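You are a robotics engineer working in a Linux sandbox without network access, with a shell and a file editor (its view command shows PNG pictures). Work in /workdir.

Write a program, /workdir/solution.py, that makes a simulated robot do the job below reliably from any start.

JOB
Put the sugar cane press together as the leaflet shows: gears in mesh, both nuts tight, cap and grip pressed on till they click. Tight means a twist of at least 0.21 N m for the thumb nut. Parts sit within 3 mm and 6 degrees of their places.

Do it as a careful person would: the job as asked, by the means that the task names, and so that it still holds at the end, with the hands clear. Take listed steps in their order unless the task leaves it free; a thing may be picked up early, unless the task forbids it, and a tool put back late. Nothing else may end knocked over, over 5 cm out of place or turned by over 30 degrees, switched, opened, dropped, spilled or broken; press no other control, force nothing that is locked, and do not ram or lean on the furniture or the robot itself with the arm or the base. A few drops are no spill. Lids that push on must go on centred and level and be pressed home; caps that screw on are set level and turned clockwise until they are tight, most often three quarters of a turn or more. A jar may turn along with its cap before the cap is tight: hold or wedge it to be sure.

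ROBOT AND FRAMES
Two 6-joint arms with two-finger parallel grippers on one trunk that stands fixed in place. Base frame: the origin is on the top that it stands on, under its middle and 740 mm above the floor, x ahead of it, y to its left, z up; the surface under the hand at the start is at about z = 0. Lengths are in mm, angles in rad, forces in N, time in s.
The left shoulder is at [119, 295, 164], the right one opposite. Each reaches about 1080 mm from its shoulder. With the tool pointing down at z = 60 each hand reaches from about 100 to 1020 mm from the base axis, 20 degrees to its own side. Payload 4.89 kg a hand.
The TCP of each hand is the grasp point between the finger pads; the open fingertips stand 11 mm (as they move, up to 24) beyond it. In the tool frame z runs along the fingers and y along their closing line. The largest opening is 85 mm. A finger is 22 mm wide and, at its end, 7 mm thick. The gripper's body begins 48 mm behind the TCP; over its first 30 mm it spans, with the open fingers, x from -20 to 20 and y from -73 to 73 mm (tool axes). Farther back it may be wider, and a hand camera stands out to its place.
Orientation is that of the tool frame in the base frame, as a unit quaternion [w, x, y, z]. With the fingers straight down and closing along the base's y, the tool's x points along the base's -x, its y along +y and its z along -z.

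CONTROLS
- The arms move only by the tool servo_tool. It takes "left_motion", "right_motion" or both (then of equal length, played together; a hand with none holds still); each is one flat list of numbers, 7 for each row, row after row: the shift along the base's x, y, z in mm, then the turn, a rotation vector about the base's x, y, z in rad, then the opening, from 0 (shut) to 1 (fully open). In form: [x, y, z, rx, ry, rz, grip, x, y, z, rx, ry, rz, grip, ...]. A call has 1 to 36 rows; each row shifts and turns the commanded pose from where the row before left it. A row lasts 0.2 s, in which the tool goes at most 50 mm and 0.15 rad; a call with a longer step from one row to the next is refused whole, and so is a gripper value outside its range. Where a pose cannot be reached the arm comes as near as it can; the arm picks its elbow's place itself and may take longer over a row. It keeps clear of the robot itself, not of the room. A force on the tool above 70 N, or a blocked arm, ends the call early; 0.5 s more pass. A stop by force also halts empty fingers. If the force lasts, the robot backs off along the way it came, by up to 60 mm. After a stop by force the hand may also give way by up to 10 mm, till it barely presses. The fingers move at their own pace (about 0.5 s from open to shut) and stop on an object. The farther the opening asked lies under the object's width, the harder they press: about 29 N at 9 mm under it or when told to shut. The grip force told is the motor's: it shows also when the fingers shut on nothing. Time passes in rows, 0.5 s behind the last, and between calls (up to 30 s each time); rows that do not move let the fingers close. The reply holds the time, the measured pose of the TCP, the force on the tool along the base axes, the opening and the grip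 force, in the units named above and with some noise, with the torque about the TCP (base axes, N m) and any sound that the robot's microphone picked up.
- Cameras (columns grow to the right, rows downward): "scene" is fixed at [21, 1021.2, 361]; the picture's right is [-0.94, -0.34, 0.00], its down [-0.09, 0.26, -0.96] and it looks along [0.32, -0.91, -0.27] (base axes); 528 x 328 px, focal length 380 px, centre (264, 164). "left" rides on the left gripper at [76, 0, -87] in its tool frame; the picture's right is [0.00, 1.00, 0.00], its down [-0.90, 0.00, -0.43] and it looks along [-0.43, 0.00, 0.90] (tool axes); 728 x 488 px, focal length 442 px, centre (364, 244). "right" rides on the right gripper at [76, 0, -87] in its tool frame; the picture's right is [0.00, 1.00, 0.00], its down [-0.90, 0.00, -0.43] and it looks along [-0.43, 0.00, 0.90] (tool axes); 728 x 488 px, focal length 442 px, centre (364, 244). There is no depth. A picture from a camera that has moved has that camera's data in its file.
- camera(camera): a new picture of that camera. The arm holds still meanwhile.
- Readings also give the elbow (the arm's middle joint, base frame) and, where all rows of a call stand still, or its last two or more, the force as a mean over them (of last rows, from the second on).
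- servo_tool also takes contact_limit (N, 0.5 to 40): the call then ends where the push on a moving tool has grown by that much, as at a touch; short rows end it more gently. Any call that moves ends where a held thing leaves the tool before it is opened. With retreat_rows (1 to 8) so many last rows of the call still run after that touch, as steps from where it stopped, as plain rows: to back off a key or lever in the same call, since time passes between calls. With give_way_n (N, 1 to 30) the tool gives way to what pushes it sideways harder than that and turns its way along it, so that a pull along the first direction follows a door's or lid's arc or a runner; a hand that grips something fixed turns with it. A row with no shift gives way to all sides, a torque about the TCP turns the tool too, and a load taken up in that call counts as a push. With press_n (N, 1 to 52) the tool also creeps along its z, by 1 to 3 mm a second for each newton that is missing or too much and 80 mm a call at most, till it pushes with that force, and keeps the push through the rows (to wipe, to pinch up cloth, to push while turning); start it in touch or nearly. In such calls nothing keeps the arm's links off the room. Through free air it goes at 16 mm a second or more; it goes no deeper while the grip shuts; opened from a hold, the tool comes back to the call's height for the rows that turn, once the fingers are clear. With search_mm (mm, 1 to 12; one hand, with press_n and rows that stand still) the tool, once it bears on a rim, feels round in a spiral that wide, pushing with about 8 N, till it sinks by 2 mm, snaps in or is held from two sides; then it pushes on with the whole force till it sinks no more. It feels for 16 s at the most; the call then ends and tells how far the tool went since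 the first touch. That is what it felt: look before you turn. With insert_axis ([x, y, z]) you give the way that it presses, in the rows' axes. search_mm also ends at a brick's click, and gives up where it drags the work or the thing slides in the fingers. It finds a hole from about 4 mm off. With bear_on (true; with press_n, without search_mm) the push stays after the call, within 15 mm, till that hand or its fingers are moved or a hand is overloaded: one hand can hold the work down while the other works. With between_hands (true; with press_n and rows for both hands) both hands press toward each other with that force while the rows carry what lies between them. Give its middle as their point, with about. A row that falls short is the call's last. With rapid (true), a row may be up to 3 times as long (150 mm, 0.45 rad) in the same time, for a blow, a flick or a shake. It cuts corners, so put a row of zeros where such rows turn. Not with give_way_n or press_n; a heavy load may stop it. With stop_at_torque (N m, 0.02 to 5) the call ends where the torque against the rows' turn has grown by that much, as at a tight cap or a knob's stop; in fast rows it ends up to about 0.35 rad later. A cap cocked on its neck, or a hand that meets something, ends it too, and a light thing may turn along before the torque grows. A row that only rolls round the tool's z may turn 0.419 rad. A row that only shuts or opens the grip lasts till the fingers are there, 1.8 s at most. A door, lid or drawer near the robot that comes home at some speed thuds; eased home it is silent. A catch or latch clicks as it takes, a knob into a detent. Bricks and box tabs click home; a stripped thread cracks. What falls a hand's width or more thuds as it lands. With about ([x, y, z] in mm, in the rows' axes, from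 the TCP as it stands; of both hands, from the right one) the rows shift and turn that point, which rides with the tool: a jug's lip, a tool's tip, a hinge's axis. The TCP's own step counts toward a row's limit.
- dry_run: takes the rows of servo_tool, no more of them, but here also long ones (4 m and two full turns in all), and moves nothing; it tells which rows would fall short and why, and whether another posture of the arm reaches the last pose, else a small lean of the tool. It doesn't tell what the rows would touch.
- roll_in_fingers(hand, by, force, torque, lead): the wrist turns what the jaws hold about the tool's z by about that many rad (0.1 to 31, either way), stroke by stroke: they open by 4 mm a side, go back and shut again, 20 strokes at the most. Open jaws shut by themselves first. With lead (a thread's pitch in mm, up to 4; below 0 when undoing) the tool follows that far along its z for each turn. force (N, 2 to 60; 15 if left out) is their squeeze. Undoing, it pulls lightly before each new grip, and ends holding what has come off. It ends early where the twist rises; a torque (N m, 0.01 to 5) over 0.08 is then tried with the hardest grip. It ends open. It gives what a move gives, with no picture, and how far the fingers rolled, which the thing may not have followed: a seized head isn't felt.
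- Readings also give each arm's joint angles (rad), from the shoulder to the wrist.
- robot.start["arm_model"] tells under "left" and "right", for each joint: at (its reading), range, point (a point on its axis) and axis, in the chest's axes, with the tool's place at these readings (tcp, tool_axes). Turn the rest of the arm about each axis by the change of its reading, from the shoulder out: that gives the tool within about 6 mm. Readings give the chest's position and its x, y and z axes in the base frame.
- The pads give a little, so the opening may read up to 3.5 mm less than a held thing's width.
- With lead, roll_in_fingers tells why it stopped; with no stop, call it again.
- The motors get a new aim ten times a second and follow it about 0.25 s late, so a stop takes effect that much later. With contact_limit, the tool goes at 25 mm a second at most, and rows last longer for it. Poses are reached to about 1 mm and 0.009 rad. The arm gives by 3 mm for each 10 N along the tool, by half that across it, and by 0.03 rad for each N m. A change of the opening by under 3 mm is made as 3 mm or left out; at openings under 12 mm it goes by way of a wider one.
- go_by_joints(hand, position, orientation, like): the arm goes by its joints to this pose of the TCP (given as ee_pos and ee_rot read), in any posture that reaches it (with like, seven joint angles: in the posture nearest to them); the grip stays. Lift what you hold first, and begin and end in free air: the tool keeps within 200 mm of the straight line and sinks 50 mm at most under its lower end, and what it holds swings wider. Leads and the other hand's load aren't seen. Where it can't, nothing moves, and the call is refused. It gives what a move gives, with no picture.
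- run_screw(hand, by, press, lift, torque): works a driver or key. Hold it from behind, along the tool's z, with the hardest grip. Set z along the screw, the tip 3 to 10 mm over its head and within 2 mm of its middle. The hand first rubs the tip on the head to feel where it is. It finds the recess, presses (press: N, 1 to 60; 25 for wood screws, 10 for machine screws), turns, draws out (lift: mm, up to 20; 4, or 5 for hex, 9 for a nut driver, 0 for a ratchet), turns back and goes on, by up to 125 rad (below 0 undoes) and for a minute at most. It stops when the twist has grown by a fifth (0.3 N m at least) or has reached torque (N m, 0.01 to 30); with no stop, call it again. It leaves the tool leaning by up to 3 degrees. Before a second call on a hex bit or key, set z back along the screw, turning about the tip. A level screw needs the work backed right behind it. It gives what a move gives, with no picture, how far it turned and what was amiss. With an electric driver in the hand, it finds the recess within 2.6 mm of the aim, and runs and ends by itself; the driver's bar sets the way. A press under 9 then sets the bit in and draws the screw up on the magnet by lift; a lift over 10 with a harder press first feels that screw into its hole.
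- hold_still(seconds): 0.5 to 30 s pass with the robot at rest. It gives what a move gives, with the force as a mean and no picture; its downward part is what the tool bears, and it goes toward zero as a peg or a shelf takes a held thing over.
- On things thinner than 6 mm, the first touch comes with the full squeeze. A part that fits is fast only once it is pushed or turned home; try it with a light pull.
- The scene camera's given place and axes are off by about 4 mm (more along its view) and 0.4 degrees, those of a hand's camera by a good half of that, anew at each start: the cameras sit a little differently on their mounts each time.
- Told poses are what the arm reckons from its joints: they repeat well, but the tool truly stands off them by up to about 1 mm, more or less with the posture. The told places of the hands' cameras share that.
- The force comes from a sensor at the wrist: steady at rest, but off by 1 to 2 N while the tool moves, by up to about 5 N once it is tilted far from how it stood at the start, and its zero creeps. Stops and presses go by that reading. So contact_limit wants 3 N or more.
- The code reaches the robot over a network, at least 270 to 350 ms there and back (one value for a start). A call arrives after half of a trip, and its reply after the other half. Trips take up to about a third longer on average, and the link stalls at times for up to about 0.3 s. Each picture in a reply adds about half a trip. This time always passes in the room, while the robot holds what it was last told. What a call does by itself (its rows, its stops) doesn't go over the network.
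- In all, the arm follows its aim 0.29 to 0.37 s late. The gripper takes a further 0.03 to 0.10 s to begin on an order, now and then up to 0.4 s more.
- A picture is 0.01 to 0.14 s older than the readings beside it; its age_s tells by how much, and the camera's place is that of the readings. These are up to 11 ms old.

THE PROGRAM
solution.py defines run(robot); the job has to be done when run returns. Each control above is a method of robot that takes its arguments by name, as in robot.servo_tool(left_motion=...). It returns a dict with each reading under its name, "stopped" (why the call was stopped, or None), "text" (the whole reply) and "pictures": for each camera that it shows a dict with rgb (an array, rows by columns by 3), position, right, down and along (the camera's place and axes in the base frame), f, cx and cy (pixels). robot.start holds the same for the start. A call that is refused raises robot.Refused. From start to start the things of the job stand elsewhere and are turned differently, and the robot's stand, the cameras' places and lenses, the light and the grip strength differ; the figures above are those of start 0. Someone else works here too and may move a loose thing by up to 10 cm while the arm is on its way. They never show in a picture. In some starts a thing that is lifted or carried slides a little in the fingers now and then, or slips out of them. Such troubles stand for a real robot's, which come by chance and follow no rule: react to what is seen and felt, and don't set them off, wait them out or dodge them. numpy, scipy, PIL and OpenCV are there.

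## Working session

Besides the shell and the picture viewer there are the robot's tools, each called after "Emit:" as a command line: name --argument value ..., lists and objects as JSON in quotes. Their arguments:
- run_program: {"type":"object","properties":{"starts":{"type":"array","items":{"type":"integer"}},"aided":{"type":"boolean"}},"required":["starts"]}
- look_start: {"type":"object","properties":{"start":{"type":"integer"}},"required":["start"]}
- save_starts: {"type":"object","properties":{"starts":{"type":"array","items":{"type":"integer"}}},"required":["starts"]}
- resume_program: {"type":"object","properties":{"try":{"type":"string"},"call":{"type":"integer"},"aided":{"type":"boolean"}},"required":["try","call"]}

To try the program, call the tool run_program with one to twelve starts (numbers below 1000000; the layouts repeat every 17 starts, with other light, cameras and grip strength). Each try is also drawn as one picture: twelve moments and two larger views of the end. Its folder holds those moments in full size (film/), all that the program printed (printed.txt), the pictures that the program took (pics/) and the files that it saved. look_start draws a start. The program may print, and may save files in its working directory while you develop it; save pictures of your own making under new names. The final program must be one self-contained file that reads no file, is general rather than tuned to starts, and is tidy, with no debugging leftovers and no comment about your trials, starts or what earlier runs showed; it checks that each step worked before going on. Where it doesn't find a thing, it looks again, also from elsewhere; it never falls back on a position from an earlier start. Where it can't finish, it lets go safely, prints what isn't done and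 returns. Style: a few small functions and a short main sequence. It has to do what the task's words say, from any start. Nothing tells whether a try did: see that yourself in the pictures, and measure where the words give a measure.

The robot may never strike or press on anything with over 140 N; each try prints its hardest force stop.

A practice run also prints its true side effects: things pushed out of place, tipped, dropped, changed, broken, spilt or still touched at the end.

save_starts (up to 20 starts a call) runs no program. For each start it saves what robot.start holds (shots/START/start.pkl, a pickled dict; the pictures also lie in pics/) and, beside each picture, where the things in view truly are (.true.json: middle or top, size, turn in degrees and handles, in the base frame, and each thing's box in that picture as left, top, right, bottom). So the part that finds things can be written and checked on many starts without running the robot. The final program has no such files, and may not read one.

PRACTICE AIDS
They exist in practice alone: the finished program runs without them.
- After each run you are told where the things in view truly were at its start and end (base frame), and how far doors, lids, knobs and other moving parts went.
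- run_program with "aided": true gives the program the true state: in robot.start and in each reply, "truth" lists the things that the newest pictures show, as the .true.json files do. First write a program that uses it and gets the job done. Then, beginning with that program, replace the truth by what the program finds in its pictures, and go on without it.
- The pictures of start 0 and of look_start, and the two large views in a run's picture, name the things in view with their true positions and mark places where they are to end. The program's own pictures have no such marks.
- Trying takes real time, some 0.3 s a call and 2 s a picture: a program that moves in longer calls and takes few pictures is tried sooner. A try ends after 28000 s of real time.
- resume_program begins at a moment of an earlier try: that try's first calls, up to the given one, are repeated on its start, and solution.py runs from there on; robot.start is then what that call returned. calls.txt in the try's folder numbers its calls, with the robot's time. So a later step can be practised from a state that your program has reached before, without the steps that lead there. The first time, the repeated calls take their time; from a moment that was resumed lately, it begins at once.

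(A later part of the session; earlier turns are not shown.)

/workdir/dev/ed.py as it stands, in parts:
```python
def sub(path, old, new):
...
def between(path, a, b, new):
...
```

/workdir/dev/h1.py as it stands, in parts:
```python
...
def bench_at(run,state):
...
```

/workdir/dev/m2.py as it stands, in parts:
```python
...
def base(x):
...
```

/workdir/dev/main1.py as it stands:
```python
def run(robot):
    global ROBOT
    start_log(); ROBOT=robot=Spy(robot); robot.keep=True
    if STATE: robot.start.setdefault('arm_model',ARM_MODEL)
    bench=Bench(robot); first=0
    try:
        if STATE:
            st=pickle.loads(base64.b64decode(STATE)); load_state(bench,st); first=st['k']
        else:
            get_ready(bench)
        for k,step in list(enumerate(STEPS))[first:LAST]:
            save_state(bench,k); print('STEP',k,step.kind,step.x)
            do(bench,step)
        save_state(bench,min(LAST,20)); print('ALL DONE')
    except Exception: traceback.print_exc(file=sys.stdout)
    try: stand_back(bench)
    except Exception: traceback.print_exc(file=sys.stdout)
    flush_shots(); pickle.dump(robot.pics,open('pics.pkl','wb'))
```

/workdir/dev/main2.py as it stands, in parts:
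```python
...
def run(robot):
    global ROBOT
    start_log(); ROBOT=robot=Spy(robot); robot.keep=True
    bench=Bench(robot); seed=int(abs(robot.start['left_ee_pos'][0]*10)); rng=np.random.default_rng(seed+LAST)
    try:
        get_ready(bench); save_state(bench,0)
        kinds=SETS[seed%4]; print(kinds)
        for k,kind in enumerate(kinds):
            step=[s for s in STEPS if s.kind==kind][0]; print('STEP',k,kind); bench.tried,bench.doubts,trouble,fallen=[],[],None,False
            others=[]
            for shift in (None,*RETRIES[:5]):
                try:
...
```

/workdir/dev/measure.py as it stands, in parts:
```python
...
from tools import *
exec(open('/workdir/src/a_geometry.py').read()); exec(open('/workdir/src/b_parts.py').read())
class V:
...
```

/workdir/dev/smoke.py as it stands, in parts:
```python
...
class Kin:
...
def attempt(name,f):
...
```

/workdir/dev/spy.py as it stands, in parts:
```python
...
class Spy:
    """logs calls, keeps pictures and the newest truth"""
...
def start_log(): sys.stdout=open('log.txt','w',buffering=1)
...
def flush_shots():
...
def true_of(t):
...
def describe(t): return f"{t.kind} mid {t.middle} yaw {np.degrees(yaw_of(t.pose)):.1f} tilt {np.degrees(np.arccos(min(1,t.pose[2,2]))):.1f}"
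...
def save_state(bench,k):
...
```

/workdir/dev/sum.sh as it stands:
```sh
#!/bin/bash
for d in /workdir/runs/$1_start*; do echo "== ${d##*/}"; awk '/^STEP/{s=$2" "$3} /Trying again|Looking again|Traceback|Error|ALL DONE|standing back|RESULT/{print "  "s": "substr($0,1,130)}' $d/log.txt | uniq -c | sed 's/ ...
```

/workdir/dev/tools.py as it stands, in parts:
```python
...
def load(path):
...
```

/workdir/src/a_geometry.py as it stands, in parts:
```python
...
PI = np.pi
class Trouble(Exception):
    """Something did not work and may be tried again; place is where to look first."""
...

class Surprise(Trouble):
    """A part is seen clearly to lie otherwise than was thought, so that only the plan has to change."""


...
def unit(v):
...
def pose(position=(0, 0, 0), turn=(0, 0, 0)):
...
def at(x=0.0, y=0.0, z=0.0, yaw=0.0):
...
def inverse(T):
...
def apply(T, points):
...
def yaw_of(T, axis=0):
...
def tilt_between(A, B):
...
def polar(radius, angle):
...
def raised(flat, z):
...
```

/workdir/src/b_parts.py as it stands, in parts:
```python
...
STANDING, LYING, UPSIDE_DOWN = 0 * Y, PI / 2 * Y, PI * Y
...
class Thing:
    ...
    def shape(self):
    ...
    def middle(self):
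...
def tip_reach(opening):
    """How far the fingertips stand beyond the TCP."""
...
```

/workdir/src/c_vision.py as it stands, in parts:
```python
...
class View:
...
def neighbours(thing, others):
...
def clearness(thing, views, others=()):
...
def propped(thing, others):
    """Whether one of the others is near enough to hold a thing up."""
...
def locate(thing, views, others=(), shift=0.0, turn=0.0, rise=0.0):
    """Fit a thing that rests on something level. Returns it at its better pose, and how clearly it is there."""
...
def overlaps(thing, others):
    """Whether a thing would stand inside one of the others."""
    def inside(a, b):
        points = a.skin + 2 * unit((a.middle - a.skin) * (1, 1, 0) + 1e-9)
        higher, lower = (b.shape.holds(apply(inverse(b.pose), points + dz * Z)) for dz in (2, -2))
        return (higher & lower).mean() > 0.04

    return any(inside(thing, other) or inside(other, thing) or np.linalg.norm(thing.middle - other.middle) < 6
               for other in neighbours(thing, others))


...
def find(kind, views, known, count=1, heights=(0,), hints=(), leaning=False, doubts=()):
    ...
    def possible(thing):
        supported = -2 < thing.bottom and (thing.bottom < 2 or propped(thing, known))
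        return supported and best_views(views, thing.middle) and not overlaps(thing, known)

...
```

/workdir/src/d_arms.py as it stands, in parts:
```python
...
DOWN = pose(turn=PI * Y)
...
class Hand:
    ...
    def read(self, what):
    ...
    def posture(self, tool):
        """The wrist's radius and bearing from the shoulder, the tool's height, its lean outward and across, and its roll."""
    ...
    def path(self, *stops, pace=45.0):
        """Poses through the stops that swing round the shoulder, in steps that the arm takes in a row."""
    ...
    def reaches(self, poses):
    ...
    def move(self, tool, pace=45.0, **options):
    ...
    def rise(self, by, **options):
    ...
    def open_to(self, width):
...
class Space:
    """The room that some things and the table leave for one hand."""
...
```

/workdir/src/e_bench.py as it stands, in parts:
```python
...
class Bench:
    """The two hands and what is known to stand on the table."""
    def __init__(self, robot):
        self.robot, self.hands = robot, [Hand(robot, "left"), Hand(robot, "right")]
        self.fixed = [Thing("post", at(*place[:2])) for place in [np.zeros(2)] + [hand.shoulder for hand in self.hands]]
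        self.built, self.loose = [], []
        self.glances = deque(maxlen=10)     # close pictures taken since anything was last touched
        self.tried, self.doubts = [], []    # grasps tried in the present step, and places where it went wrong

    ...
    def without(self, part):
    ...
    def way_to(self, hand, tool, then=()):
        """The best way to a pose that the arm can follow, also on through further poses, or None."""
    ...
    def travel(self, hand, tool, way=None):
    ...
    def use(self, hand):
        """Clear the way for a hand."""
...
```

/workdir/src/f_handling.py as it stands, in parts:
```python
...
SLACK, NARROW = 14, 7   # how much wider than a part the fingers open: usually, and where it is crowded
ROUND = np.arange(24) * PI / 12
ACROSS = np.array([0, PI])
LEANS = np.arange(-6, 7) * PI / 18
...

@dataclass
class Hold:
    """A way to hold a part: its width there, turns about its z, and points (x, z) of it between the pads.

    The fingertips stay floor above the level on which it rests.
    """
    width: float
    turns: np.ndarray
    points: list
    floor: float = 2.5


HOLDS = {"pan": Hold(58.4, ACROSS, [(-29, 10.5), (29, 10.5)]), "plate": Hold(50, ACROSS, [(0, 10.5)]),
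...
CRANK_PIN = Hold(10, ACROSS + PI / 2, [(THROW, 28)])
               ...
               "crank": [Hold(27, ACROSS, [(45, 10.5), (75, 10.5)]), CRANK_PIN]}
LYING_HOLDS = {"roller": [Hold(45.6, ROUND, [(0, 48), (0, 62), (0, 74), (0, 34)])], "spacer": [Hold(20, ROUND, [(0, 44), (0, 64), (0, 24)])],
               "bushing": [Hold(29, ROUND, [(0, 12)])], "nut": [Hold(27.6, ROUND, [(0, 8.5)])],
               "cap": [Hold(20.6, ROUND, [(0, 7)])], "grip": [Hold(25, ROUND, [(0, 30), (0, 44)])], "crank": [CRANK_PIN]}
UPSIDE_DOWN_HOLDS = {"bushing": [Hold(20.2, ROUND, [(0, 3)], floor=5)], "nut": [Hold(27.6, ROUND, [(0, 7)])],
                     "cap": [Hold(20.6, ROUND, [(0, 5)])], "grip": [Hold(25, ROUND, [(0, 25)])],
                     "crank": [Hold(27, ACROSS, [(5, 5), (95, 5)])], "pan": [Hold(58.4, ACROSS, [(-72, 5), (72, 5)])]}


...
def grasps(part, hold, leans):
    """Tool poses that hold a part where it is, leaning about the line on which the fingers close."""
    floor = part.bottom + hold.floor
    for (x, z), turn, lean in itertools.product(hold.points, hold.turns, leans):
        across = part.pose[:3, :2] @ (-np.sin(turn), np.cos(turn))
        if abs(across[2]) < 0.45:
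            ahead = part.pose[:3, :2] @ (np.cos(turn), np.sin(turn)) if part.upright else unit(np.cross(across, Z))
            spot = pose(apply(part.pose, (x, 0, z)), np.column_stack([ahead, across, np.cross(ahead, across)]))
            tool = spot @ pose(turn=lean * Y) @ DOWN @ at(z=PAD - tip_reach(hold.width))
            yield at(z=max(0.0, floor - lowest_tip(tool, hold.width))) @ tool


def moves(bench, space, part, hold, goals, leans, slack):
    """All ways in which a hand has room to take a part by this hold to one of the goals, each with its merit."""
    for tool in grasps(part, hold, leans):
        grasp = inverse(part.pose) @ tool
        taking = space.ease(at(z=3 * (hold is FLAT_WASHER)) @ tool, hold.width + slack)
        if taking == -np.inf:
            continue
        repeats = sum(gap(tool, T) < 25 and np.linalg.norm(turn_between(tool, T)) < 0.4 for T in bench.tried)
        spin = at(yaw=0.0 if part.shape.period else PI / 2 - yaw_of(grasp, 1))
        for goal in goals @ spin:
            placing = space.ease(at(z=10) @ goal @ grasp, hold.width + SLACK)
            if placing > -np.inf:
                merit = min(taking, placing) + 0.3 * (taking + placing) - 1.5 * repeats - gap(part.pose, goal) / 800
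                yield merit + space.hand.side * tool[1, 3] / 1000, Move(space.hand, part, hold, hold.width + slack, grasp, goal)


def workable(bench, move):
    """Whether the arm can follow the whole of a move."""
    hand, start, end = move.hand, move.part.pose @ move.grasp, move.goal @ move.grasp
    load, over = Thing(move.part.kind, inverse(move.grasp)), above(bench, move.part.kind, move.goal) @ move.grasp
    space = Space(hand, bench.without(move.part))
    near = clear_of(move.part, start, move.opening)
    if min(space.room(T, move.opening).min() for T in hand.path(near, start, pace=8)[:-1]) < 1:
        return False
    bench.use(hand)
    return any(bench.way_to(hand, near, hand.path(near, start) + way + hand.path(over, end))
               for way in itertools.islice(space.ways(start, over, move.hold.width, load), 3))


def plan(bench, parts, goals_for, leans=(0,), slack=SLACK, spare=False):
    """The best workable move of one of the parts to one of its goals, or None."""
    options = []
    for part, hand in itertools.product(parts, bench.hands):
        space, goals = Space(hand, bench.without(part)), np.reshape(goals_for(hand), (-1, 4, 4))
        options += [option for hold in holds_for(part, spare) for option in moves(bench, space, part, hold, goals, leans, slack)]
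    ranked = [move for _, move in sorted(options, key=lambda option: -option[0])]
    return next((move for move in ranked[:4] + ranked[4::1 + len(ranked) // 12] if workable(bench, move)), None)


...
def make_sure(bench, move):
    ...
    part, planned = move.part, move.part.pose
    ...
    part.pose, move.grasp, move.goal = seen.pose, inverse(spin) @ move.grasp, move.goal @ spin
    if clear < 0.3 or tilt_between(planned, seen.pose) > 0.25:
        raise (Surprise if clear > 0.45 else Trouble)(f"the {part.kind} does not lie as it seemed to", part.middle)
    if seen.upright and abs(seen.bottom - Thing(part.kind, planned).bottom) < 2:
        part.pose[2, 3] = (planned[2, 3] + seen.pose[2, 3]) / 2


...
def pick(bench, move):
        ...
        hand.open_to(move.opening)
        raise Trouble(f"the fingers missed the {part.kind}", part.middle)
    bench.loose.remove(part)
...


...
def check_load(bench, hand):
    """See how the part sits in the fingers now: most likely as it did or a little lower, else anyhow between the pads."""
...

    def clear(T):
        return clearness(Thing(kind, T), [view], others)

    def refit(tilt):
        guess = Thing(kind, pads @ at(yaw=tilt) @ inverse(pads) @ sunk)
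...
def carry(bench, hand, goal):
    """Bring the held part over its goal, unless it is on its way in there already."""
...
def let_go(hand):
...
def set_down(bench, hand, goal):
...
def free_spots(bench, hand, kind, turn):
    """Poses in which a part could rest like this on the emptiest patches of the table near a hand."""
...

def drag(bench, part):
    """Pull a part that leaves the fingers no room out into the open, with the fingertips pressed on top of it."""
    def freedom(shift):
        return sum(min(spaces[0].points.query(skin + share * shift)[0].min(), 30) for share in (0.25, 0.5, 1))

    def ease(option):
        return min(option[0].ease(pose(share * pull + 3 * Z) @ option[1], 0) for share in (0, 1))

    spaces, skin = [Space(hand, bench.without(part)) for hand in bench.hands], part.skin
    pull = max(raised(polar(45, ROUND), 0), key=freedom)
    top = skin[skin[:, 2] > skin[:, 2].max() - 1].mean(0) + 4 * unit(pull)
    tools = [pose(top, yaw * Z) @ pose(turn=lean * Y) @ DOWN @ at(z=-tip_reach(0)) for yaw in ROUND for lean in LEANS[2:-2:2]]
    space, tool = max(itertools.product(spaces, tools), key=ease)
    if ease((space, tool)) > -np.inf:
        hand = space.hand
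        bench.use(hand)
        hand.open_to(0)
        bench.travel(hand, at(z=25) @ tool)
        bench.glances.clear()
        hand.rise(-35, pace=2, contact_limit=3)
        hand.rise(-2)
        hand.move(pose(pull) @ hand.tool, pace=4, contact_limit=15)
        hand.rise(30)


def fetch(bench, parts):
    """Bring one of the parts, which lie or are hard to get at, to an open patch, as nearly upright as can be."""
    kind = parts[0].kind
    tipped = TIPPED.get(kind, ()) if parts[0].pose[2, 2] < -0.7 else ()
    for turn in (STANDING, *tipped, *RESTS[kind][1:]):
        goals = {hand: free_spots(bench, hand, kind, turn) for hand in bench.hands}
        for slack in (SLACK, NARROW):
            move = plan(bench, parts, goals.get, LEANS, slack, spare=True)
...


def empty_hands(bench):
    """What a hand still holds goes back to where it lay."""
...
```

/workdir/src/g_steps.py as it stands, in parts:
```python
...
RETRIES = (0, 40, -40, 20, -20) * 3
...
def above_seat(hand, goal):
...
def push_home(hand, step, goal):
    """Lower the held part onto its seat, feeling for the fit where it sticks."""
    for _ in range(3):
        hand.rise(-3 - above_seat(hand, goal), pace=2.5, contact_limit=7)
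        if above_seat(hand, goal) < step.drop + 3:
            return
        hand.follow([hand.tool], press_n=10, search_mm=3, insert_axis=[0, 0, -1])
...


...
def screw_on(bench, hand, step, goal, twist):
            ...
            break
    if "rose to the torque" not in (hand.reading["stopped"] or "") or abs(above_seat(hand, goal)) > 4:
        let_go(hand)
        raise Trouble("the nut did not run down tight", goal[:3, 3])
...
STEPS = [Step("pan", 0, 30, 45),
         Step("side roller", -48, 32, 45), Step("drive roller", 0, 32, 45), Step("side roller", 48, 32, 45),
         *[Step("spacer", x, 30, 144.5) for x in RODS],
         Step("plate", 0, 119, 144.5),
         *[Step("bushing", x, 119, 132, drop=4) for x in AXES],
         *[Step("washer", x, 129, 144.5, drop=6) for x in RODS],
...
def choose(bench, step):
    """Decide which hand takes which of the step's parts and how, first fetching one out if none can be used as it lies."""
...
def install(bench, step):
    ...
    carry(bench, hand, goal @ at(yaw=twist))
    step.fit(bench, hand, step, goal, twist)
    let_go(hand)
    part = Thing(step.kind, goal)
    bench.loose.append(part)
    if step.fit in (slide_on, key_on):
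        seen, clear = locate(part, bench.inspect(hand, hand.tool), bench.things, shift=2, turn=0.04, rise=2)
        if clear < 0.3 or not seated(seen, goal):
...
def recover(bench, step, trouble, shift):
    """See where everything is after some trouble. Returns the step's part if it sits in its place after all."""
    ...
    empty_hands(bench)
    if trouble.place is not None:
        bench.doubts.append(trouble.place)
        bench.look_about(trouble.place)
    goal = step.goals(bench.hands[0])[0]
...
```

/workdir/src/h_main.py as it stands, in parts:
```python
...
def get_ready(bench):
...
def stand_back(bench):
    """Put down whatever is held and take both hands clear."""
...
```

```bash
cd /workdir && for s in 10 12 15 16 17 20; do grep -h "let go crank\|locate\[.*crank\|let go grip" runs/026_start$s/log.txt | sed 's/  */ /g' | cut -c1-170; echo; done
```

```text
 #1277 let go crank mid [381.58 99.42 167.41] yaw -87.9 tilt 0.4
 #1286 locate[install] crank mid [381.7 98.78 168.32] yaw -87.9 tilt 0.0 moved [1.85 0.01 0.57] clear 0.70 true [382.0, 97.0, 168.0] yaw -87.0 tilt 1
 #1350 let go grip mid [ 499.73 -319.72 29.99] yaw 179.9 tilt 0.2
 #1361 locate[see_mate] crank mid [382.58 98.72 167.79] yaw -87.9 tilt 0.0 moved [ 2.72 -0.05 0.04] clear 0.57 true [382.0, 98.0, 168.0] yaw -88.0 tilt 1
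 #1380 let go grip mid [385.5 44.23 183. ] yaw -135.1 tilt 0.5

 #856 let go crank mid [381.86 -0.9 168.73] yaw -88.4 tilt 0.4
 #865 locate[install] crank mid [381.49 -0.59 168.56] yaw -88.9 tilt 0.0 moved [1.23 0.4 0.81] clear 0.73 true [382.0, -2.0, 168.0] yaw -89.0 tilt 1
 #928 let go grip mid [230.36 -34.68 31.66] yaw 29.9 tilt 0.2
 #939 locate[see_mate] crank mid [381.38 -0.71 167.74] yaw -88.4 tilt 0.0 moved [ 1.12 0.28 -0.01] clear 0.69 true [382.0, -1.0, 168.0] yaw -88.0 tilt 1
 #965 let go grip mid [383.51 -55.01 185. ] yaw 14.4 tilt 0.4

 #1000 let go crank mid [ 380.45 -100.52 168.03] yaw -90.1 tilt 0.2
 #1009 locate[install] crank mid [ 380.76 -100.01 166.64] yaw -89.9 tilt 0.0 moved [ 0.36 0.31 -1.11] clear 0.65 true [381.0, -102.0, 168.0] yaw -89.0 tilt 1
 #1057 let go grip mid [ 500.01 -290.69 31.53] yaw 60.1 tilt 0.2
 #1068 locate[see_mate] crank mid [ 381.25 -100.06 165.1 ] yaw -89.4 tilt 0.0 moved [ 0.85 0.25 -2.65] clear 0.64 true [381.0, -102.0, 168.0] yaw -90.0 tilt 1
 #1093 let go grip mid [ 382.87 -154.54 186.6 ] yaw 74.9 tilt 0.5

 #1036 let go crank mid [381.84 -0.42 168.82] yaw -88.6 tilt 0.1
 #1045 locate[install] crank mid [382.58 0.35 166.13] yaw -89.1 tilt 0.0 moved [ 1.53 1.17 -1.62] clear 0.68 true [382.0, -1.0, 168.0] yaw -88.0 tilt 1
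 #1094 let go grip mid [229.96 -34.79 30.64] yaw -90.0 tilt 0.1
 #1105 locate[see_mate] crank mid [382.41 -0.25 166.79] yaw -88.5 tilt 0.0 moved [ 1.37 0.56 -0.96] clear 0.70 true [382.0, 0.0, 168.0] yaw -89.0 tilt 0
 #1130 let go grip mid [385.14 -54.03 186.3 ] yaw -105.1 tilt 0.6

 #2775 let go crank mid [382.07 -0.87 169.16] yaw -88.5 tilt 0.2
 #2784 locate[install] crank mid [382.97 -2.37 166.41] yaw -88.7 tilt 0.0 moved [ 1.73 -0.95 -1.34] clear 0.69 true [382.0, -2.0, 168.0] yaw -88.0 tilt 1
 #2997 let go grip mid [ 575.16 -335.42 29.96] yaw 119.9 tilt 0.2
 #3008 locate[see_mate] crank mid [381.6 -1.89 167.91] yaw -88.1 tilt 0.0 moved [ 0.36 -0.46 0.16] clear 0.65 true [382.0, -2.0, 168.0] yaw -88.0 tilt 1
 #3031 let go grip mid [385.02 -56.03 186.4 ] yaw 150.0 tilt 0.4

 #931 let go crank mid [ 378.99 -200.79 166.87] yaw -91.4 tilt 0.4
 #940 locate[install] crank mid [ 378.5 -200.37 167.92] yaw -91.8 tilt 0.0 moved [-1.71 0.2 0.17] clear 0.69 true [379.0, -202.0, 168.0] yaw -92.0 tilt 1
 #1000 let go grip mid [ 485.37 -485.31 30.48] yaw 165.3 tilt 0.2
 #1011 locate[see_mate] crank mid [ 378.5 -201.2 167.31] yaw -91.9 tilt 0.0 moved [-1.72 -0.64 -0.44] clear 0.69 true [379.0, -202.0, 168.0] yaw -92.0 tilt 1
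 #1041 let go grip mid [ 378.11 -255.71 179.4 ] yaw -165.0 tilt 0.4
```

```bash
cd /workdir && python3 - <<'EOF'
exec(open('dev/ed.py').read())
V,F,G='c_vision.py','f_handling.py','g_steps.py'
sub(V,'''    return any(inside(thing, other) or inside(other, thing) or np.linalg.norm(thing.middle - other.middle) < 6
               for other in neighbours(thing, others))
''','''    def coincide(a, b):
        return np.linalg.norm(a.middle - b.middle) < (12.5 if a.kind == b.kind else 6)

    return any(coincide(thing, other) or inside(thing, other) or inside(other, thing) for other in neighbours(thing, others))
''')
sub(V,'''        supported = -2 < thing.bottom and (thing.bottom < 2 or propped(thing, known))
''','''        supported = -2 < thing.bottom and (thing.bottom < 2 or propped(thing, [t for t in known if t.kind != "leaflet"]))
''')
sub(F,'''    """A way to hold a part: its width there, turns about its z, and points (x, z) of it between the pads.

    The fingertips stay floor above the level on which it rests.
    """
    width: float
    turns: np.ndarray
    points: list
    floor: float = 2.5
''','''    """A way to hold a part: its width there, turns about its z, and points (x, z) of it between the pads.

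    The fingertips stay floor above the level on which it rests. They close across its z, unless it is held by its ends.
    """
    width: float
    turns: np.ndarray
    points: list
    floor: float = 2.5
    by_ends: bool = False
''')
between(F,'LYING_HOLDS =','UPSIDE_DOWN_HOLDS =','''LYING_HOLDS = {"roller": [Hold(45.6, ROUND, [(0, 48), (0, 62), (0, 74), (0, 34)])],
               "spacer": [Hold(20, ROUND, [(0, 44), (0, 64), (0, 24)])],
               "bushing": [Hold(29, ROUND, [(0, 12)])], "crank": [CRANK_PIN],
               "nut": [Hold(27.6, ROUND, [(0, 8.5)]), Hold(14, ACROSS, [(0, 7)], by_ends=True)],
               "cap": [Hold(20.6, ROUND, [(0, 7)]), Hold(16, ACROSS, [(0, 8)], by_ends=True)],
               "grip": [Hold(25, ROUND, [(0, 30), (0, 44)]), Hold(62, ACROSS, [(0, 31)], by_ends=True)]}
''')
sub(F,'''        across = part.pose[:3, :2] @ (-np.sin(turn), np.cos(turn))
''','''        across = part.pose[:3, :3] @ (np.cos(turn) * Z if hold.by_ends else (-np.sin(turn), np.cos(turn), 0))
''')
sub(F,'''        spin = at(yaw=0.0 if part.shape.period else PI / 2 - yaw_of(grasp, 1))
        for goal in goals @ spin:
''','''        spin = -yaw_of(grasp, 2) if hold.by_ends else PI / 2 - yaw_of(grasp, 1)
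        for goal in goals if part.shape.period else goals @ at(yaw=spin):
''')
sub(F,'''    bench.use(hand)
    return any(bench.way_to(''','''    bench.use(hand)
    if not (hand.reaches(hand.path(hand.tool, near, start)) and hand.reaches(hand.path(hand.tool, over, end))):
        return False
    return any(bench.way_to(''')
sub(F,'ranked[4::1 + len(ranked) // 12]','ranked[4::1 + len(ranked) // 24]')
sub(F,'''    if clear < 0.3 or tilt_between(planned, seen.pose) > 0.25:
        raise (Surprise if clear > 0.45 else Trouble)(f"the {part.kind} does not lie as it seemed to", part.middle)
''','''    if clear < 0.3 or tilt_between(planned, seen.pose) > 0.25:
        raise (Surprise if clear > 0.45 else Mistaken)(f"the {part.kind} does not lie as it seemed to", part.middle)
''')
sub(F,'''        raise Trouble(f"the fingers missed the''','''        raise Mistaken(f"the fingers missed the''')
sub('a_geometry.py','''class Surprise(Trouble):''','''class Mistaken(Trouble):
    """A part is not where it seemed to be, so that what is seen at that place is to be doubted."""


class Surprise(Trouble):''')
sub(G,'''    if trouble.place is not None:
        bench.doubts.append(trouble.place)
''','''    if isinstance(trouble, Mistaken):
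        bench.doubts.append(trouble.place)
    if trouble.place is not None:
''')
sub('e_bench.py','and places where it went wrong','and places where a part was seen in error')
sub(F,'''    def clear(T):
        return clearness(Thing(kind, T), [view], others)
''','''    def clear(T):
        risen = (apply(T @ inverse(expected), pads[:3, 3]) - pads[:3, 3])[2]
        return clearness(Thing(kind, T), [view], others) - 0.04 * max(risen, 0)
''')
sub(G,'''    for _ in range(3):
        hand.rise(-3 - above_seat(hand, goal), pace=2.5, contact_limit=7)
        if above_seat(hand, goal) < step.drop + 3:
''','''    for allowance in (3, 5.5, 5.5):
        hand.rise(-3 - above_seat(hand, goal), pace=2.5, contact_limit=7)
        if above_seat(hand, goal) < step.drop + allowance:
''')
sub(G,'''    if "rose to the torque" not in (hand.reading["stopped"] or "") or abs(above_seat(hand, goal)) > 4:
''','''    if "rose to the torque" not in (hand.reading["stopped"] or ""):
''')
sub(G,'''    step.fit(bench, hand, step, goal, twist)
    let_go(hand)
''','''    step.fit(bench, hand, step, goal, twist)
    if step.kind == "grip":
        swing_into_line(hand, goal)
    let_go(hand)
''')
sub(G,'''    if step.fit in (slide_on, key_on):
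        seen, clear = locate(part''','''    if step.fit is not press_on:
        seen, clear = locate(part''')
sub(G,'''@dataclass
class Step:''','''def swing_into_line(hand, grip):
    """Turn the crank by its held grip till it points along the base."""
    aside = apply(inverse(hand.base), grip[:3, 3])[1]
    hand.move(pose(-aside * hand.base[:3, 1]) @ hand.tool, contact_limit=10)


@dataclass
class Step:''')
between(F,'def drag','def fetch','''def drag(bench, part):
    """Pull a part that leaves the fingers no room out into the open, with the fingertips pressed on top of it."""
    def freedom(pull):
        off_shoulder = min(np.linalg.norm(part.middle + pull - hand.shoulder) for hand in bench.hands)
        return off_shoulder / 10 + sum(min(spaces[0].points.query(skin + share * pull)[0].min(), 30) for share in (0.25, 0.5, 1))

    def presses(pull):
        top = skin[skin[:, 2] > skin[:, 2].max() - 1].mean(0) + 4 * unit(pull)
        for space, yaw, lean in itertools.product(spaces, ROUND, LEANS[1:-1]):
            tool = pose(top, yaw * Z) @ pose(turn=lean * Y) @ DOWN @ at(z=-tip_reach(0))
            ease = min(space.ease(pose(share * pull + 7 * Z) @ tool, 0) for share in (0, 1))
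            if ease > -np.inf:
                yield ease, space.hand, tool

    spaces, skin = [Space(hand, bench.without(part)) for hand in bench.hands], part.skin
    pulls = raised(polar(45, ACROSS + yaw_of(part.pose, 2) if part.lying else ROUND[::2]), 0)
    for pull in sorted(pulls, key=freedom, reverse=True)[:4]:
        for _, hand, tool in sorted(presses(pull), key=lambda press: -press[0])[:40:4]:
            bench.use(hand)
            hand.open_to(0)
            way = bench.way_to(hand, at(z=25) @ tool, [tool, pose(pull) @ tool])
            if way:
                bench.travel(hand, at(z=25) @ tool, way)
                bench.glances.clear()
                hand.rise(-35, pace=2, contact_limit=3)
                hand.rise(-2)
                hand.move(pose(pull) @ hand.tool, pace=4, contact_limit=15)
                hand.rise(30)
                return


''')
EOF
cat > dev/t9.py <<'EOF'
import sys; sys.argv=['x','y']
exec(open('/workdir/dev/smoke.py').read())
def fresh():
    b,st=bench_at('026_start8','state19'); del b.use; k=Kin()
    for h in b.hands: h.robot=k; k.r[h.name+'_ee_pos']=[500,430*h.side,410]
    for h in b.hands: h.reading=k.r
    return b,k
b,k=fresh(); _p=pick
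def pick(b,m): k.width=m.hold.width; print(m.hold.width,m.hand.posture(m.part.pose@m.grasp)); _p(b,m)
attempt('grip',lambda:choose(b,STEPS[19]))
b,k=fresh(); _t=b.travel; b.travel=lambda h,t,w=None:(print(h.name,h.posture(t)),_t(h,t,w)); attempt('drag',lambda:drag(b,[t for t in b.loose if t.kind=='grip'][0])); print(b.hands[1].tool[:3,3])
EOF
timeout 560 python3 dev/t9.py
```

```text
62 [299.71   0.26  23.57  -0.64   0.08  -0.26]
    fetch -> grip [ 485. -275.   12.] tilt 90.0
25 [564.98   0.16  30.47  -0.43   0.26  -2.71]
    fetch -> grip [ 320. -230.   31.] tilt 0.0
grip ok 18s
right [275.71   0.49  70.71  -0.5   -0.02  -0.48]
drag ok 0s
[ 193.19 -307.09   63.71]
```

```bash
cd /workdir && python3 - <<'EOF'
import pickle
sig={s:round(pickle.load(open(f'/workdir/shots/{s}/start.pkl','rb'))['left_ee_pos'][0],1) for s in range(17)}
print(sig)
m1=open('dev/main1.py').read().replace('def run(robot):','def run_job(robot):')
open('dev/main4.py','w').write(m1+f'''
"""dev only: put parts into awkward poses on purpose and practise righting them"""
SCEN={{{sig[8]}:[('grip',[]),('nut',[LYING,UPSIDE_DOWN]),('washer',[STANDING]),('gear','drag')],
      {sig[9]}:[('cap',[LYING,UPSIDE_DOWN]),('crank',[2.0*Y]),('nut','drag'),('washer',[STANDING])],
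      {sig[11]}:[('pan',[1.9*Y]),('nut',[LYING,UPSIDE_DOWN]),('crank',[PI/2*X]),('grip','drag')],
      {sig[14]}:[('spacer',[LYING]),('cap',[LYING,UPSIDE_DOWN]),('bushing','drag'),('washer','drag')]}}
'''+'''
def set_up(bench,kind,turns):
    parts=[t for t in bench.loose if t.kind==kind]
    if turns=='drag':
        part=max(parts,key=lambda t:t.middle[0]); print('  DRAG',describe(part)); drag(bench,part); return part.middle
    for turn in turns:
        goals={h:free_spots(bench,h,kind,turn) for h in bench.hands}
        move=plan(bench,parts,goals.get,LEANS,SLACK,spare=True)
        if not move: print('  RESULT no set-up',kind); return
        pick(bench,move); carry(bench,move.hand,move.goal); check_load(bench,move.hand); set_down(bench,move.hand,move.goal); parts=bench.loose[-1:]
    return parts[0].middle
def run(robot):
    global ROBOT
    todo=SCEN.get(round(robot.start['left_ee_pos'][0],1))
    if not todo: return run_job(robot)
    start_log(); ROBOT=robot=Spy(robot); robot.keep=True
    bench=Bench(robot)
    try:
        get_ready(bench); save_state(bench,0)
        for k,(kind,turns) in enumerate(todo):
            step=[s for s in STEPS if s.kind==kind][0]; print('STEP',k,kind); bench.tried,bench.doubts=[],[]
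            before=[t.middle for t in bench.loose if t.kind==kind]
            try: trouble=Trouble('set up',set_up(bench,kind,turns)) if len(turns) else None
            except Trouble as e: trouble=e; print('Trying again: (set-up)',e)
            others=[t.middle for t in bench.loose if t.kind==kind and any(np.linalg.norm(t.middle-o)<1 for o in before) and (trouble and trouble.place is not None and np.linalg.norm(t.middle-trouble.place)>1)]
            print('  SET UP DONE')
            for shift in RETRIES[:5]:
                try:
                    if trouble: recover(bench,step,trouble,shift)
                    hidden=[t for t in bench.loose if t.kind==kind and any(np.linalg.norm(t.middle-o)<5 for o in others)]
                    for t in hidden: bench.loose.remove(t); bench.fixed.insert(3,t)
                    try:
                        move=choose(bench,step); pick(bench,move)
                    finally:
                        for t in hidden: bench.fixed.remove(t); bench.loose.append(t)
                    move.hand.rise(40,pace=30); check_load(bench,move.hand); print('  RESULT ok',kind,true_of(move.hand.held),describe(move.hand.held)); empty_hands(bench); break
                except Trouble as e:
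                    trouble=e; print('Trying again:',e)
            else: print('  RESULT FAILED',kind)
            save_state(bench,k+1)
    except Exception: traceback.print_exc(file=sys.stdout)
    try: stand_back(bench)
    except Exception: traceback.print_exc(file=sys.stdout)
    flush_shots(); pickle.dump(robot.pics,open('pics.pkl','wb'))
''')
EOF
python3 dev/build.py main4.py 99
```

```text
{0: 427.6, 1: 547.0, 2: 547.4, 3: 384.1, 4: 533.1, 5: 471.6, 6: 547.1, 7: 532.7, 8: 526.6, 9: 512.1, 10: 501.6, 11: 499.6, 12: 455.2, 13: 466.7, 14: 471.2, 15: 541.0, 16: 499.7}
1806 lines
```

Emit:
run_program --starts '[8,9,11,14,18,19,22,23]' --aided true

```text
start 8: the program ran to its end; ended at 1667 s after 921 calls; force stops 0; side effects: none; picture: runs/027_start8/film.png
truly, at the start (base frame, mm): side roller middle [299.0, 398.0, 58.0], turned -20.0 degrees; drive roller middle [580.0, 201.0, 23.0], turned -159.0 degrees; side roller middle [527.0, 103.0, 58.0], turned 149.0 degrees; spacer tube middle [395.0, 381.0, 52.0], turned -83.0 degrees; spacer tube middle [402.0, 321.0, 52.0], turned -83.0 degrees; top plate middle [577.0, -332.0, 5.0], turned -87.0 degrees; bronze bushing middle [457.0, 32.0, 7.0], turned -164.0 degrees; gear wheel middle [288.0, 204.0, 7.0], turned 107.0 degrees; bronze bushing middle [342.0, -240.0, 7.0], turned -52.0 degrees; bronze bushing middle [312.0, 53.0, 7.0], turned 84.0 degrees; gear wheel middle [282.0, 290.0, 7.0], turned 94.0 degrees; press crank middle [413.0, -342.0, 20.0], turned -97.0 degrees; thumb nut middle [219.0, 89.0, 7.0], turned -92.0 degrees; thumb nut middle [354.0, -180.0, 7.0], turned -49.0 degrees; crank grip middle [188.0, -363.0, 13.0], turned -83.0 degrees; shaft cap middle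 [276.0, -294.0, 8.0], turned -146.0 degrees
truly, at the end (base frame, mm): juice pan middle [110.0, -181.0, 8.0], turned -68.0 degrees; drive roller middle [580.0, 201.0, 23.0], turned -159.0 degrees; side roller middle [527.0, 103.0, 58.0], turned 149.0 degrees; spacer tube middle [402.0, 321.0, 52.0], turned -83.0 degrees; top plate middle [577.0, -332.0, 5.0], turned -87.0 degrees; bronze bushing middle [457.0, 32.0, 7.0], turned -164.0 degrees; gear wheel middle [269.0, 168.0, 7.0], turned 107.0 degrees; bronze bushing middle [342.0, -240.0, 7.0], turned -52.0 degrees; gear wheel middle [93.0, 194.0, 7.0], turned 6.0 degrees; gear wheel middle [282.0, 290.0, 7.0], turned 94.0 degrees; press crank middle [413.0, -342.0, 20.0], turned -97.0 degrees; thumb nut middle [219.0, 89.0, 7.0], turned -92.0 degrees; crank grip middle [514.0, -110.0, 31.0], turned -1.0 degrees; shaft cap middle [276.0, -294.0, 8.0], turned -146.0 degrees; roller holder middle [532.0, 399.0, 10.0], turned -67.0 degrees; parts board middle [392.0, 405.0, 13.0], turned -83.0 degrees

start 9: the program ran to its end; ended at 1563 s after 946 calls; force stops 0; side effects: none; picture: runs/027_start9/film.png
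truly, at the start (base frame, mm): juice pan middle [352.0, -270.0, 8.0], turned -87.0 degrees; side roller middle [272.0, 528.0, 58.0], turned -97.0 degrees; drive roller middle [439.0, 157.0, 67.0], turned -94.0 degrees; side roller middle [485.0, 315.0, 58.0], turned 109.0 degrees; spacer tube middle [311.0, 297.0, 52.0], turned -88.0 degrees; washer middle [306.0, 407.0, 18.0], turned -88.0 degrees; spacer tube middle [313.0, 237.0, 52.0], turned -88.0 degrees; washer middle [308.0, 357.0, 18.0], turned -88.0 degrees; top plate middle [448.0, -232.0, 5.0], turned 88.0 degrees; bronze bushing middle [191.0, 143.0, 7.0], turned -119.0 degrees; gear wheel middle [219.0, 423.0, 7.0], turned -10.0 degrees; gear wheel middle [176.0, 293.0, 7.0], turned 167.0 degrees; gear wheel middle [405.0, 57.0, 7.0], turned -173.0 degrees; press crank middle [227.0, -462.0, 20.0], turned -83.0 degrees; thumb nut middle [357.0, -35.0, 7.0], turned -32.0 degrees; crank grip middle [174.0, -256.0, 13.0], turned -61.0 degrees
truly, at the end (base frame, mm): juice pan middle [352.0, -270.0, 8.0], turned -87.0 degrees; side roller middle [272.0, 528.0, 58.0], turned -97.0 degrees; drive roller middle [439.0, 157.0, 67.0], turned -94.0 degrees; side roller middle [485.0, 315.0, 58.0], turned 109.0 degrees; spacer tube middle [311.0, 297.0, 52.0], turned -88.0 degrees; washer middle [571.0, 483.0, 1.0], turned -69.0 degrees; spacer tube middle [313.0, 237.0, 52.0], turned -88.0 degrees; washer middle [308.0, 357.0, 18.0], turned -88.0 degrees; top plate middle [448.0, -232.0, 5.0], turned 88.0 degrees; bronze bushing middle [191.0, 143.0, 7.0], turned -119.0 degrees; gear wheel middle [219.0, 423.0, 7.0], turned -10.0 degrees; gear wheel middle [176.0, 293.0, 7.0], turned 167.0 degrees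; gear wheel middle [405.0, 57.0, 7.0], turned -173.0 degrees; press crank middle [380.0, -486.0, 20.0], turned -60.0 degrees; thumb nut middle [395.0, -13.0, 7.0], turned -32.0 degrees; shaft cap middle [560.0, -483.0, 8.0], turned -79.0 degrees

start 11: the program ran to its end; ended at 1682 s after 1080 calls; force stops 0; side effects: none; picture: runs/027_start11/film.png
truly, at the start (base frame, mm): juice pan middle [404.0, -254.0, 8.0], turned -94.0 degrees; side roller middle [563.0, 456.0, 58.0], turned 177.0 degrees; drive roller middle [590.0, 361.0, 67.0], turned 112.0 degrees; side roller middle [229.0, 131.0, 58.0], turned 85.0 degrees; spacer tube middle [326.0, 333.0, 52.0], turned -92.0 degrees; washer middle [329.0, 443.0, 18.0], turned -92.0 degrees; spacer tube middle [324.0, 273.0, 52.0], turned -92.0 degrees; washer middle [328.0, 393.0, 18.0], turned -92.0 degrees; top plate middle [504.0, -248.0, 5.0], turned -88.0 degrees; bronze bushing middle [503.0, 106.0, 7.0], turned -169.0 degrees; gear wheel middle [218.0, 440.0, 7.0], turned -57.0 degrees; bronze bushing middle [410.0, -106.0, 7.0], turned 114.0 degrees; gear wheel middle [417.0, 200.0, 7.0], turned -80.0 degrees; bronze bushing middle [179.0, -210.0, 7.0], turned 86.0 degrees; press crank middle [86.0, -171.0, 20.0], turned -83.0 degrees; thumb nut middle [446.0, 5.0, 7.0], turned 172.0 degrees
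truly, at the end (base frame, mm): juice pan middle [366.0, -245.0, 8.0], turned 90.0 degrees; side roller middle [563.0, 456.0, 58.0], turned 177.0 degrees; drive roller middle [590.0, 361.0, 67.0], turned 112.0 degrees; spacer tube middle [326.0, 333.0, 52.0], turned -92.0 degrees; washer middle [329.0, 443.0, 18.0], turned -92.0 degrees; spacer tube middle [324.0, 273.0, 52.0], turned -92.0 degrees; washer middle [328.0, 393.0, 18.0], turned -92.0 degrees; top plate middle [504.0, -248.0, 5.0], turned -88.0 degrees; bronze bushing middle [500.0, 103.0, 7.0], turned -168.0 degrees; gear wheel middle [218.0, 440.0, 7.0], turned -57.0 degrees; bronze bushing middle [410.0, -106.0, 7.0], turned 114.0 degrees; gear wheel middle [417.0, 200.0, 7.0], turned -80.0 degrees; bronze bushing middle [179.0, -210.0, 7.0], turned 86.0 degrees; press crank middle [86.0, -171.0, 20.0], turned -84.0 degrees; thumb nut middle [446.0, 5.0, 7.0], turned 172.0 degrees; crank grip middle [575.0, -455.0, 31.0], turned -119.0 degrees

start 14: the program ran to its end; ended at 684 s after 336 calls; force stops 0; side effects: cp cap is still touched; picture: runs/027_start14/film.png
truly, at the start (base frame, mm): juice pan middle [276.0, -371.0, 8.0], turned 45.0 degrees; side roller middle [621.0, 366.0, 23.0], turned 109.0 degrees; drive roller middle [483.0, 93.0, 67.0], turned 150.0 degrees; side roller middle [350.0, 479.0, 58.0], turned 122.0 degrees; spacer tube middle [357.0, 233.0, 52.0], turned -90.0 degrees; washer middle [358.0, 343.0, 18.0], turned -90.0 degrees; spacer tube middle [357.0, 173.0, 52.0], turned -90.0 degrees; washer middle [358.0, 293.0, 18.0], turned -90.0 degrees; top plate middle [305.0, -566.0, 5.0], turned -165.0 degrees; bronze bushing middle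 [274.0, -204.0, 7.0], turned -14.0 degrees; gear wheel middle [240.0, 160.0, 7.0], turned 48.0 degrees; bronze bushing middle [149.0, -1.0, 7.0], turned 116.0 degrees; gear wheel middle [158.0, 227.0, 7.0], turned 90.0 degrees; bronze bushing middle [435.0, -277.0, 7.0], turned 63.0 degrees; gear wheel middle [201.0, -137.0, 7.0], turned -130.0 degrees; press crank middle [524.0, -179.0, 20.0], turned -13.0 degrees
truly, at the end (base frame, mm): juice pan middle [276.0, -371.0, 8.0], turned 45.0 degrees; side roller middle [621.0, 366.0, 23.0], turned 109.0 degrees; drive roller middle [483.0, 93.0, 67.0], turned 150.0 degrees; side roller middle [350.0, 479.0, 58.0], turned 122.0 degrees; spacer tube middle [531.0, -10.0, 44.0], turned 74.0 degrees; washer middle [359.0, 355.0, 14.0], turned -90.0 degrees; spacer tube middle [357.0, 173.0, 52.0], turned -90.0 degrees; washer middle [358.0, 293.0, 18.0], turned -90.0 degrees; top plate middle [305.0, -566.0, 5.0], turned -165.0 degrees; bronze bushing middle [274.0, -204.0, 7.0], turned -14.0 degrees; gear wheel middle [240.0, 160.0, 7.0], turned 48.0 degrees; gear wheel middle [158.0, 227.0, 7.0], turned 90.0 degrees; bronze bushing middle [473.0, -254.0, 7.0], turned 62.0 degrees; gear wheel middle [201.0, -137.0, 7.0], turned -130.0 degrees; press crank middle [524.0, -179.0, 20.0], turned -13.0 degrees; thumb nut middle [513.0, -108.0, 7.0], turned -78.0 degrees

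start 18: the program ran to its end; ended at 2064 s after 1032 calls; force stops 0; side effects: none; picture: runs/027_start18/film.png
truly, at the start (base frame, mm): juice pan middle [372.0, -337.0, 8.0], turned 2.0 degrees; side roller middle [407.0, 462.0, 58.0], turned 68.0 degrees; drive roller middle [541.0, -191.0, 67.0], turned 145.0 degrees; side roller middle [578.0, 261.0, 58.0], turned 145.0 degrees; spacer tube middle [413.0, 269.0, 52.0], turned -87.0 degrees; washer middle [407.0, 379.0, 18.0], turned -87.0 degrees; spacer tube middle [416.0, 209.0, 52.0], turned -87.0 degrees; washer middle [410.0, 329.0, 18.0], turned -87.0 degrees; top plate middle [550.0, -395.0, 5.0], turned -82.0 degrees; bronze bushing middle [455.0, -253.0, 7.0], turned 133.0 degrees; gear wheel middle [197.0, 338.0, 7.0], turned 114.0 degrees; bronze bushing middle [363.0, -252.0, 7.0], turned -85.0 degrees; gear wheel middle [230.0, 174.0, 7.0], turned -167.0 degrees; gear wheel middle [510.0, -77.0, 7.0], turned -97.0 degrees; press crank middle [201.0, -196.0, 20.0], turned 30.0 degrees; thumb nut middle [472.0, 76.0, 7.0], turned 131.0 degrees
truly, at the end (base frame, mm): juice pan middle [364.0, -50.0, 38.0], turned -90.0 degrees; side roller middle [380.0, -2.0, 90.0], turned -14.0 degrees; drive roller middle [380.0, -50.0, 99.0], turned 152.0 degrees; side roller middle [380.0, -98.0, 90.0], turned 46.0 degrees; spacer tube middle [380.0, -168.0, 74.0], turned -132.0 degrees; washer middle [380.0, -168.0, 130.0], turned -151.0 degrees; spacer tube middle [380.0, 68.0, 74.0], turned -74.0 degrees; washer middle [380.0, 68.0, 130.0], turned -117.0 degrees; top plate middle [380.0, -50.0, 124.0], turned 90.0 degrees; gear wheel middle [380.0, -50.0, 140.0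], turned 31.0 degrees; gear wheel middle [380.0, -2.0, 140.0], turned 164.0 degrees; gear wheel middle [380.0, -98.0, 140.0], turned -135.0 degrees; press crank middle [380.0, -102.0, 168.0], turned -90.0 degrees; thumb nut middle [380.0, 68.0, 138.0], turned -159.0 degrees; thumb nut middle [380.0, -168.0, 138.0], turned 23.0 degrees; crank grip middle [380.0, -156.0, 188.0], turned -27.0 degrees

start 19: the program ran to its end; ended at 1983 s after 972 calls; force stops 0; side effects: none; picture: runs/027_start19/film.png
truly, at the start (base frame, mm): juice pan middle [430.0, -351.0, 8.0], turned -113.0 degrees; side roller middle [680.0, 388.0, 58.0], turned -153.0 degrees; drive roller middle [142.0, 143.0, 67.0], turned 122.0 degrees; side roller middle [177.0, 63.0, 58.0], turned -94.0 degrees; spacer tube middle [341.0, 335.0, 52.0], turned -84.0 degrees; washer middle [330.0, 445.0, 18.0], turned -84.0 degrees; spacer tube middle [348.0, 276.0, 52.0], turned -84.0 degrees; washer middle [335.0, 395.0, 18.0], turned -84.0 degrees; top plate middle [567.0, -297.0, 5.0], turned -90.0 degrees; bronze bushing middle [285.0, -114.0, 7.0], turned 62.0 degrees; gear wheel middle [234.0, 208.0, 7.0], turned -100.0 degrees; bronze bushing middle [291.0, 8.0, 7.0], turned 1.0 degrees; gear wheel middle [559.0, 77.0, 7.0], turned -175.0 degrees; bronze bushing middle [485.0, 43.0, 7.0], turned 172.0 degrees; gear wheel middle [496.0, -51.0, 7.0], turned -41.0 degrees; press crank middle [102.0, -151.0, 20.0], turned -60.0 degrees
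truly, at the end (base frame, mm): juice pan middle [364.0, 1.0, 38.0], turned -90.0 degrees; side roller middle [380.0, 48.0, 90.0], turned 162.0 degrees; drive roller middle [380.0, 0.0, 99.0], turned 92.0 degrees; side roller middle [380.0, -48.0, 90.0], turned -135.0 degrees; spacer tube middle [381.0, -118.0, 74.0], turned -146.0 degrees; washer middle [380.0, -118.0, 130.0], turned -109.0 degrees; spacer tube middle [380.0, 118.0, 74.0], turned -70.0 degrees; washer middle [380.0, 118.0, 130.0], turned -131.0 degrees; top plate middle [380.0, 0.0, 124.0], turned 90.0 degrees; bronze bushing middle [380.0, 0.0, 126.0], turned 60.0 degrees; gear wheel middle [380.0, 0.0, 140.0], turned -29.0 degrees; bronze bushing middle [380.0, -48.0, 126.0], turned -74.0 degrees; gear wheel middle [380.0, 48.0, 140.0], turned 163.0 degrees; gear wheel middle [380.0, -48.0, 140.0], turned -135.0 degrees; press crank middle [381.0, -51.0, 168.0], turned -88.0 degrees; thumb nut middle [380.0, 118.0, 138.0], turned 35.0 degrees

start 22: the program ran to its end; ended at 2379 s after 1276 calls; force stops 0; side effects: none; picture: runs/027_start22/film.png
truly, at the start (base frame, mm): juice pan middle [329.0, -405.0, 8.0], turned -79.0 degrees; side roller middle [268.0, 274.0, 58.0], turned -87.0 degrees; drive roller middle [579.0, 253.0, 67.0], turned 62.0 degrees; side roller middle [545.0, -19.0, 58.0], turned 150.0 degrees; spacer tube middle [363.0, 180.0, 52.0], turned -101.0 degrees; washer middle [384.0, 288.0, 18.0], turned -101.0 degrees; spacer tube middle [351.0, 121.0, 52.0], turned -101.0 degrees; washer middle [374.0, 239.0, 18.0], turned -101.0 degrees; top plate middle [582.0, -509.0, 5.0], turned 61.0 degrees; bronze bushing middle [448.0, -71.0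, 7.0], turned -113.0 degrees; gear wheel middle [234.0, 365.0, 7.0], turned 159.0 degrees; bronze bushing middle [306.0, 38.0, 7.0], turned -98.0 degrees; gear wheel middle [108.0, -91.0, 7.0], turned 168.0 degrees; bronze bushing middle [555.0, -225.0, 7.0], turned 20.0 degrees; gear wheel middle [611.0, 155.0, 7.0], turned 137.0 degrees; press crank middle [292.0, -207.0, 20.0], turned 83.0 degrees
truly, at the end (base frame, mm): juice pan middle [364.0, -100.0, 38.0], turned -90.0 degrees; side roller middle [380.0, -148.0, 90.0], turned -136.0 degrees; drive roller middle [380.0, -99.0, 99.0], turned 32.0 degrees; side roller middle [380.0, -52.0, 90.0], turned 164.0 degrees; washer middle [380.0, 18.0, 130.0], turned -115.0 degrees; top plate middle [380.0, -100.0, 124.0], turned 90.0 degrees; gear wheel middle [380.0, -99.0, 140.0], turned 32.0 degrees; gear wheel middle [380.0, -148.0, 140.0], turned 45.0 degrees; gear wheel middle [380.0, -51.0, 140.0], turned 105.0 degrees; press crank middle [382.0, -151.0, 168.0], turned -88.0 degrees; thumb nut middle [380.0, 18.0, 138.0], turned 168.0 degrees; thumb nut middle [380.0, -218.0, 138.0], turned -177.0 degrees; crank grip middle [383.0, -204.0, 188.0], turned 164.0 degrees; shaft cap middle [380.0, -99.0, 166.0], turned -63.0 degrees

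start 23: the program ran to its end; ended at 2007 s after 901 calls; force stops 0; side effects: none; picture: runs/027_start23/film.png
truly, at the start (base frame, mm): juice pan middle [388.0, -390.0, 8.0], turned -84.0 degrees; side roller middle [528.0, -76.0, 58.0], turned -87.0 degrees; drive roller middle [579.0, 313.0, 67.0], turned 100.0 degrees; side roller middle [539.0, 6.0, 58.0], turned -19.0 degrees; spacer tube middle [390.0, 239.0, 52.0], turned -96.0 degrees; washer middle [401.0, 348.0, 18.0], turned -96.0 degrees; spacer tube middle [384.0, 179.0, 52.0], turned -96.0 degrees; washer middle [396.0, 298.0, 18.0], turned -96.0 degrees; top plate middle [578.0, -412.0, 5.0], turned 62.0 degrees; bronze bushing middle [272.0, 28.0, 7.0], turned 151.0 degrees; gear wheel middle [276.0, 443.0, 7.0], turned 51.0 degrees; bronze bushing middle [266.0, -467.0, 7.0], turned -8.0 degrees; gear wheel middle [287.0, 329.0, 7.0], turned 176.0 degrees; gear wheel middle [298.0, 100.0, 7.0], turned 86.0 degrees; press crank middle [270.0, -60.0, 20.0], turned 20.0 degrees; thumb nut middle [462.0, -129.0, 7.0], turned -66.0 degrees
truly, at the end (base frame, mm): juice pan middle [363.0, -49.0, 38.0], turned -90.0 degrees; side roller middle [380.0, -2.0, 90.0], turned -74.0 degrees; drive roller middle [380.0, -50.0, 99.0], turned 31.0 degrees; side roller middle [380.0, -98.0, 90.0], turned -76.0 degrees; spacer tube middle [380.0, -168.0, 74.0], turned -126.0 degrees; spacer tube middle [380.0, 68.0, 74.0], turned -81.0 degrees; washer middle [380.0, 68.0, 130.0], turned -128.0 degrees; top plate middle [380.0, -50.0, 124.0], turned 90.0 degrees; gear wheel middle [380.0, -49.0, 140.0], turned -90.0 degrees; gear wheel middle [380.0, -98.0, 140.0], turned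 104.0 degrees; gear wheel middle [379.0, -2.0, 140.0], turned -135.0 degrees; press crank middle [380.0, -101.0, 168.0], turned -90.0 degrees; thumb nut middle [380.0, 68.0, 138.0], turned -40.0 degrees; crank grip middle [381.0, -155.0, 188.0], turned 47.0 degrees; shaft cap middle [380.0, -50.0, 166.0], turned -52.0 degrees; roller holder middle [500.0, 270.0, 10.0], turned -90.0 degrees
```

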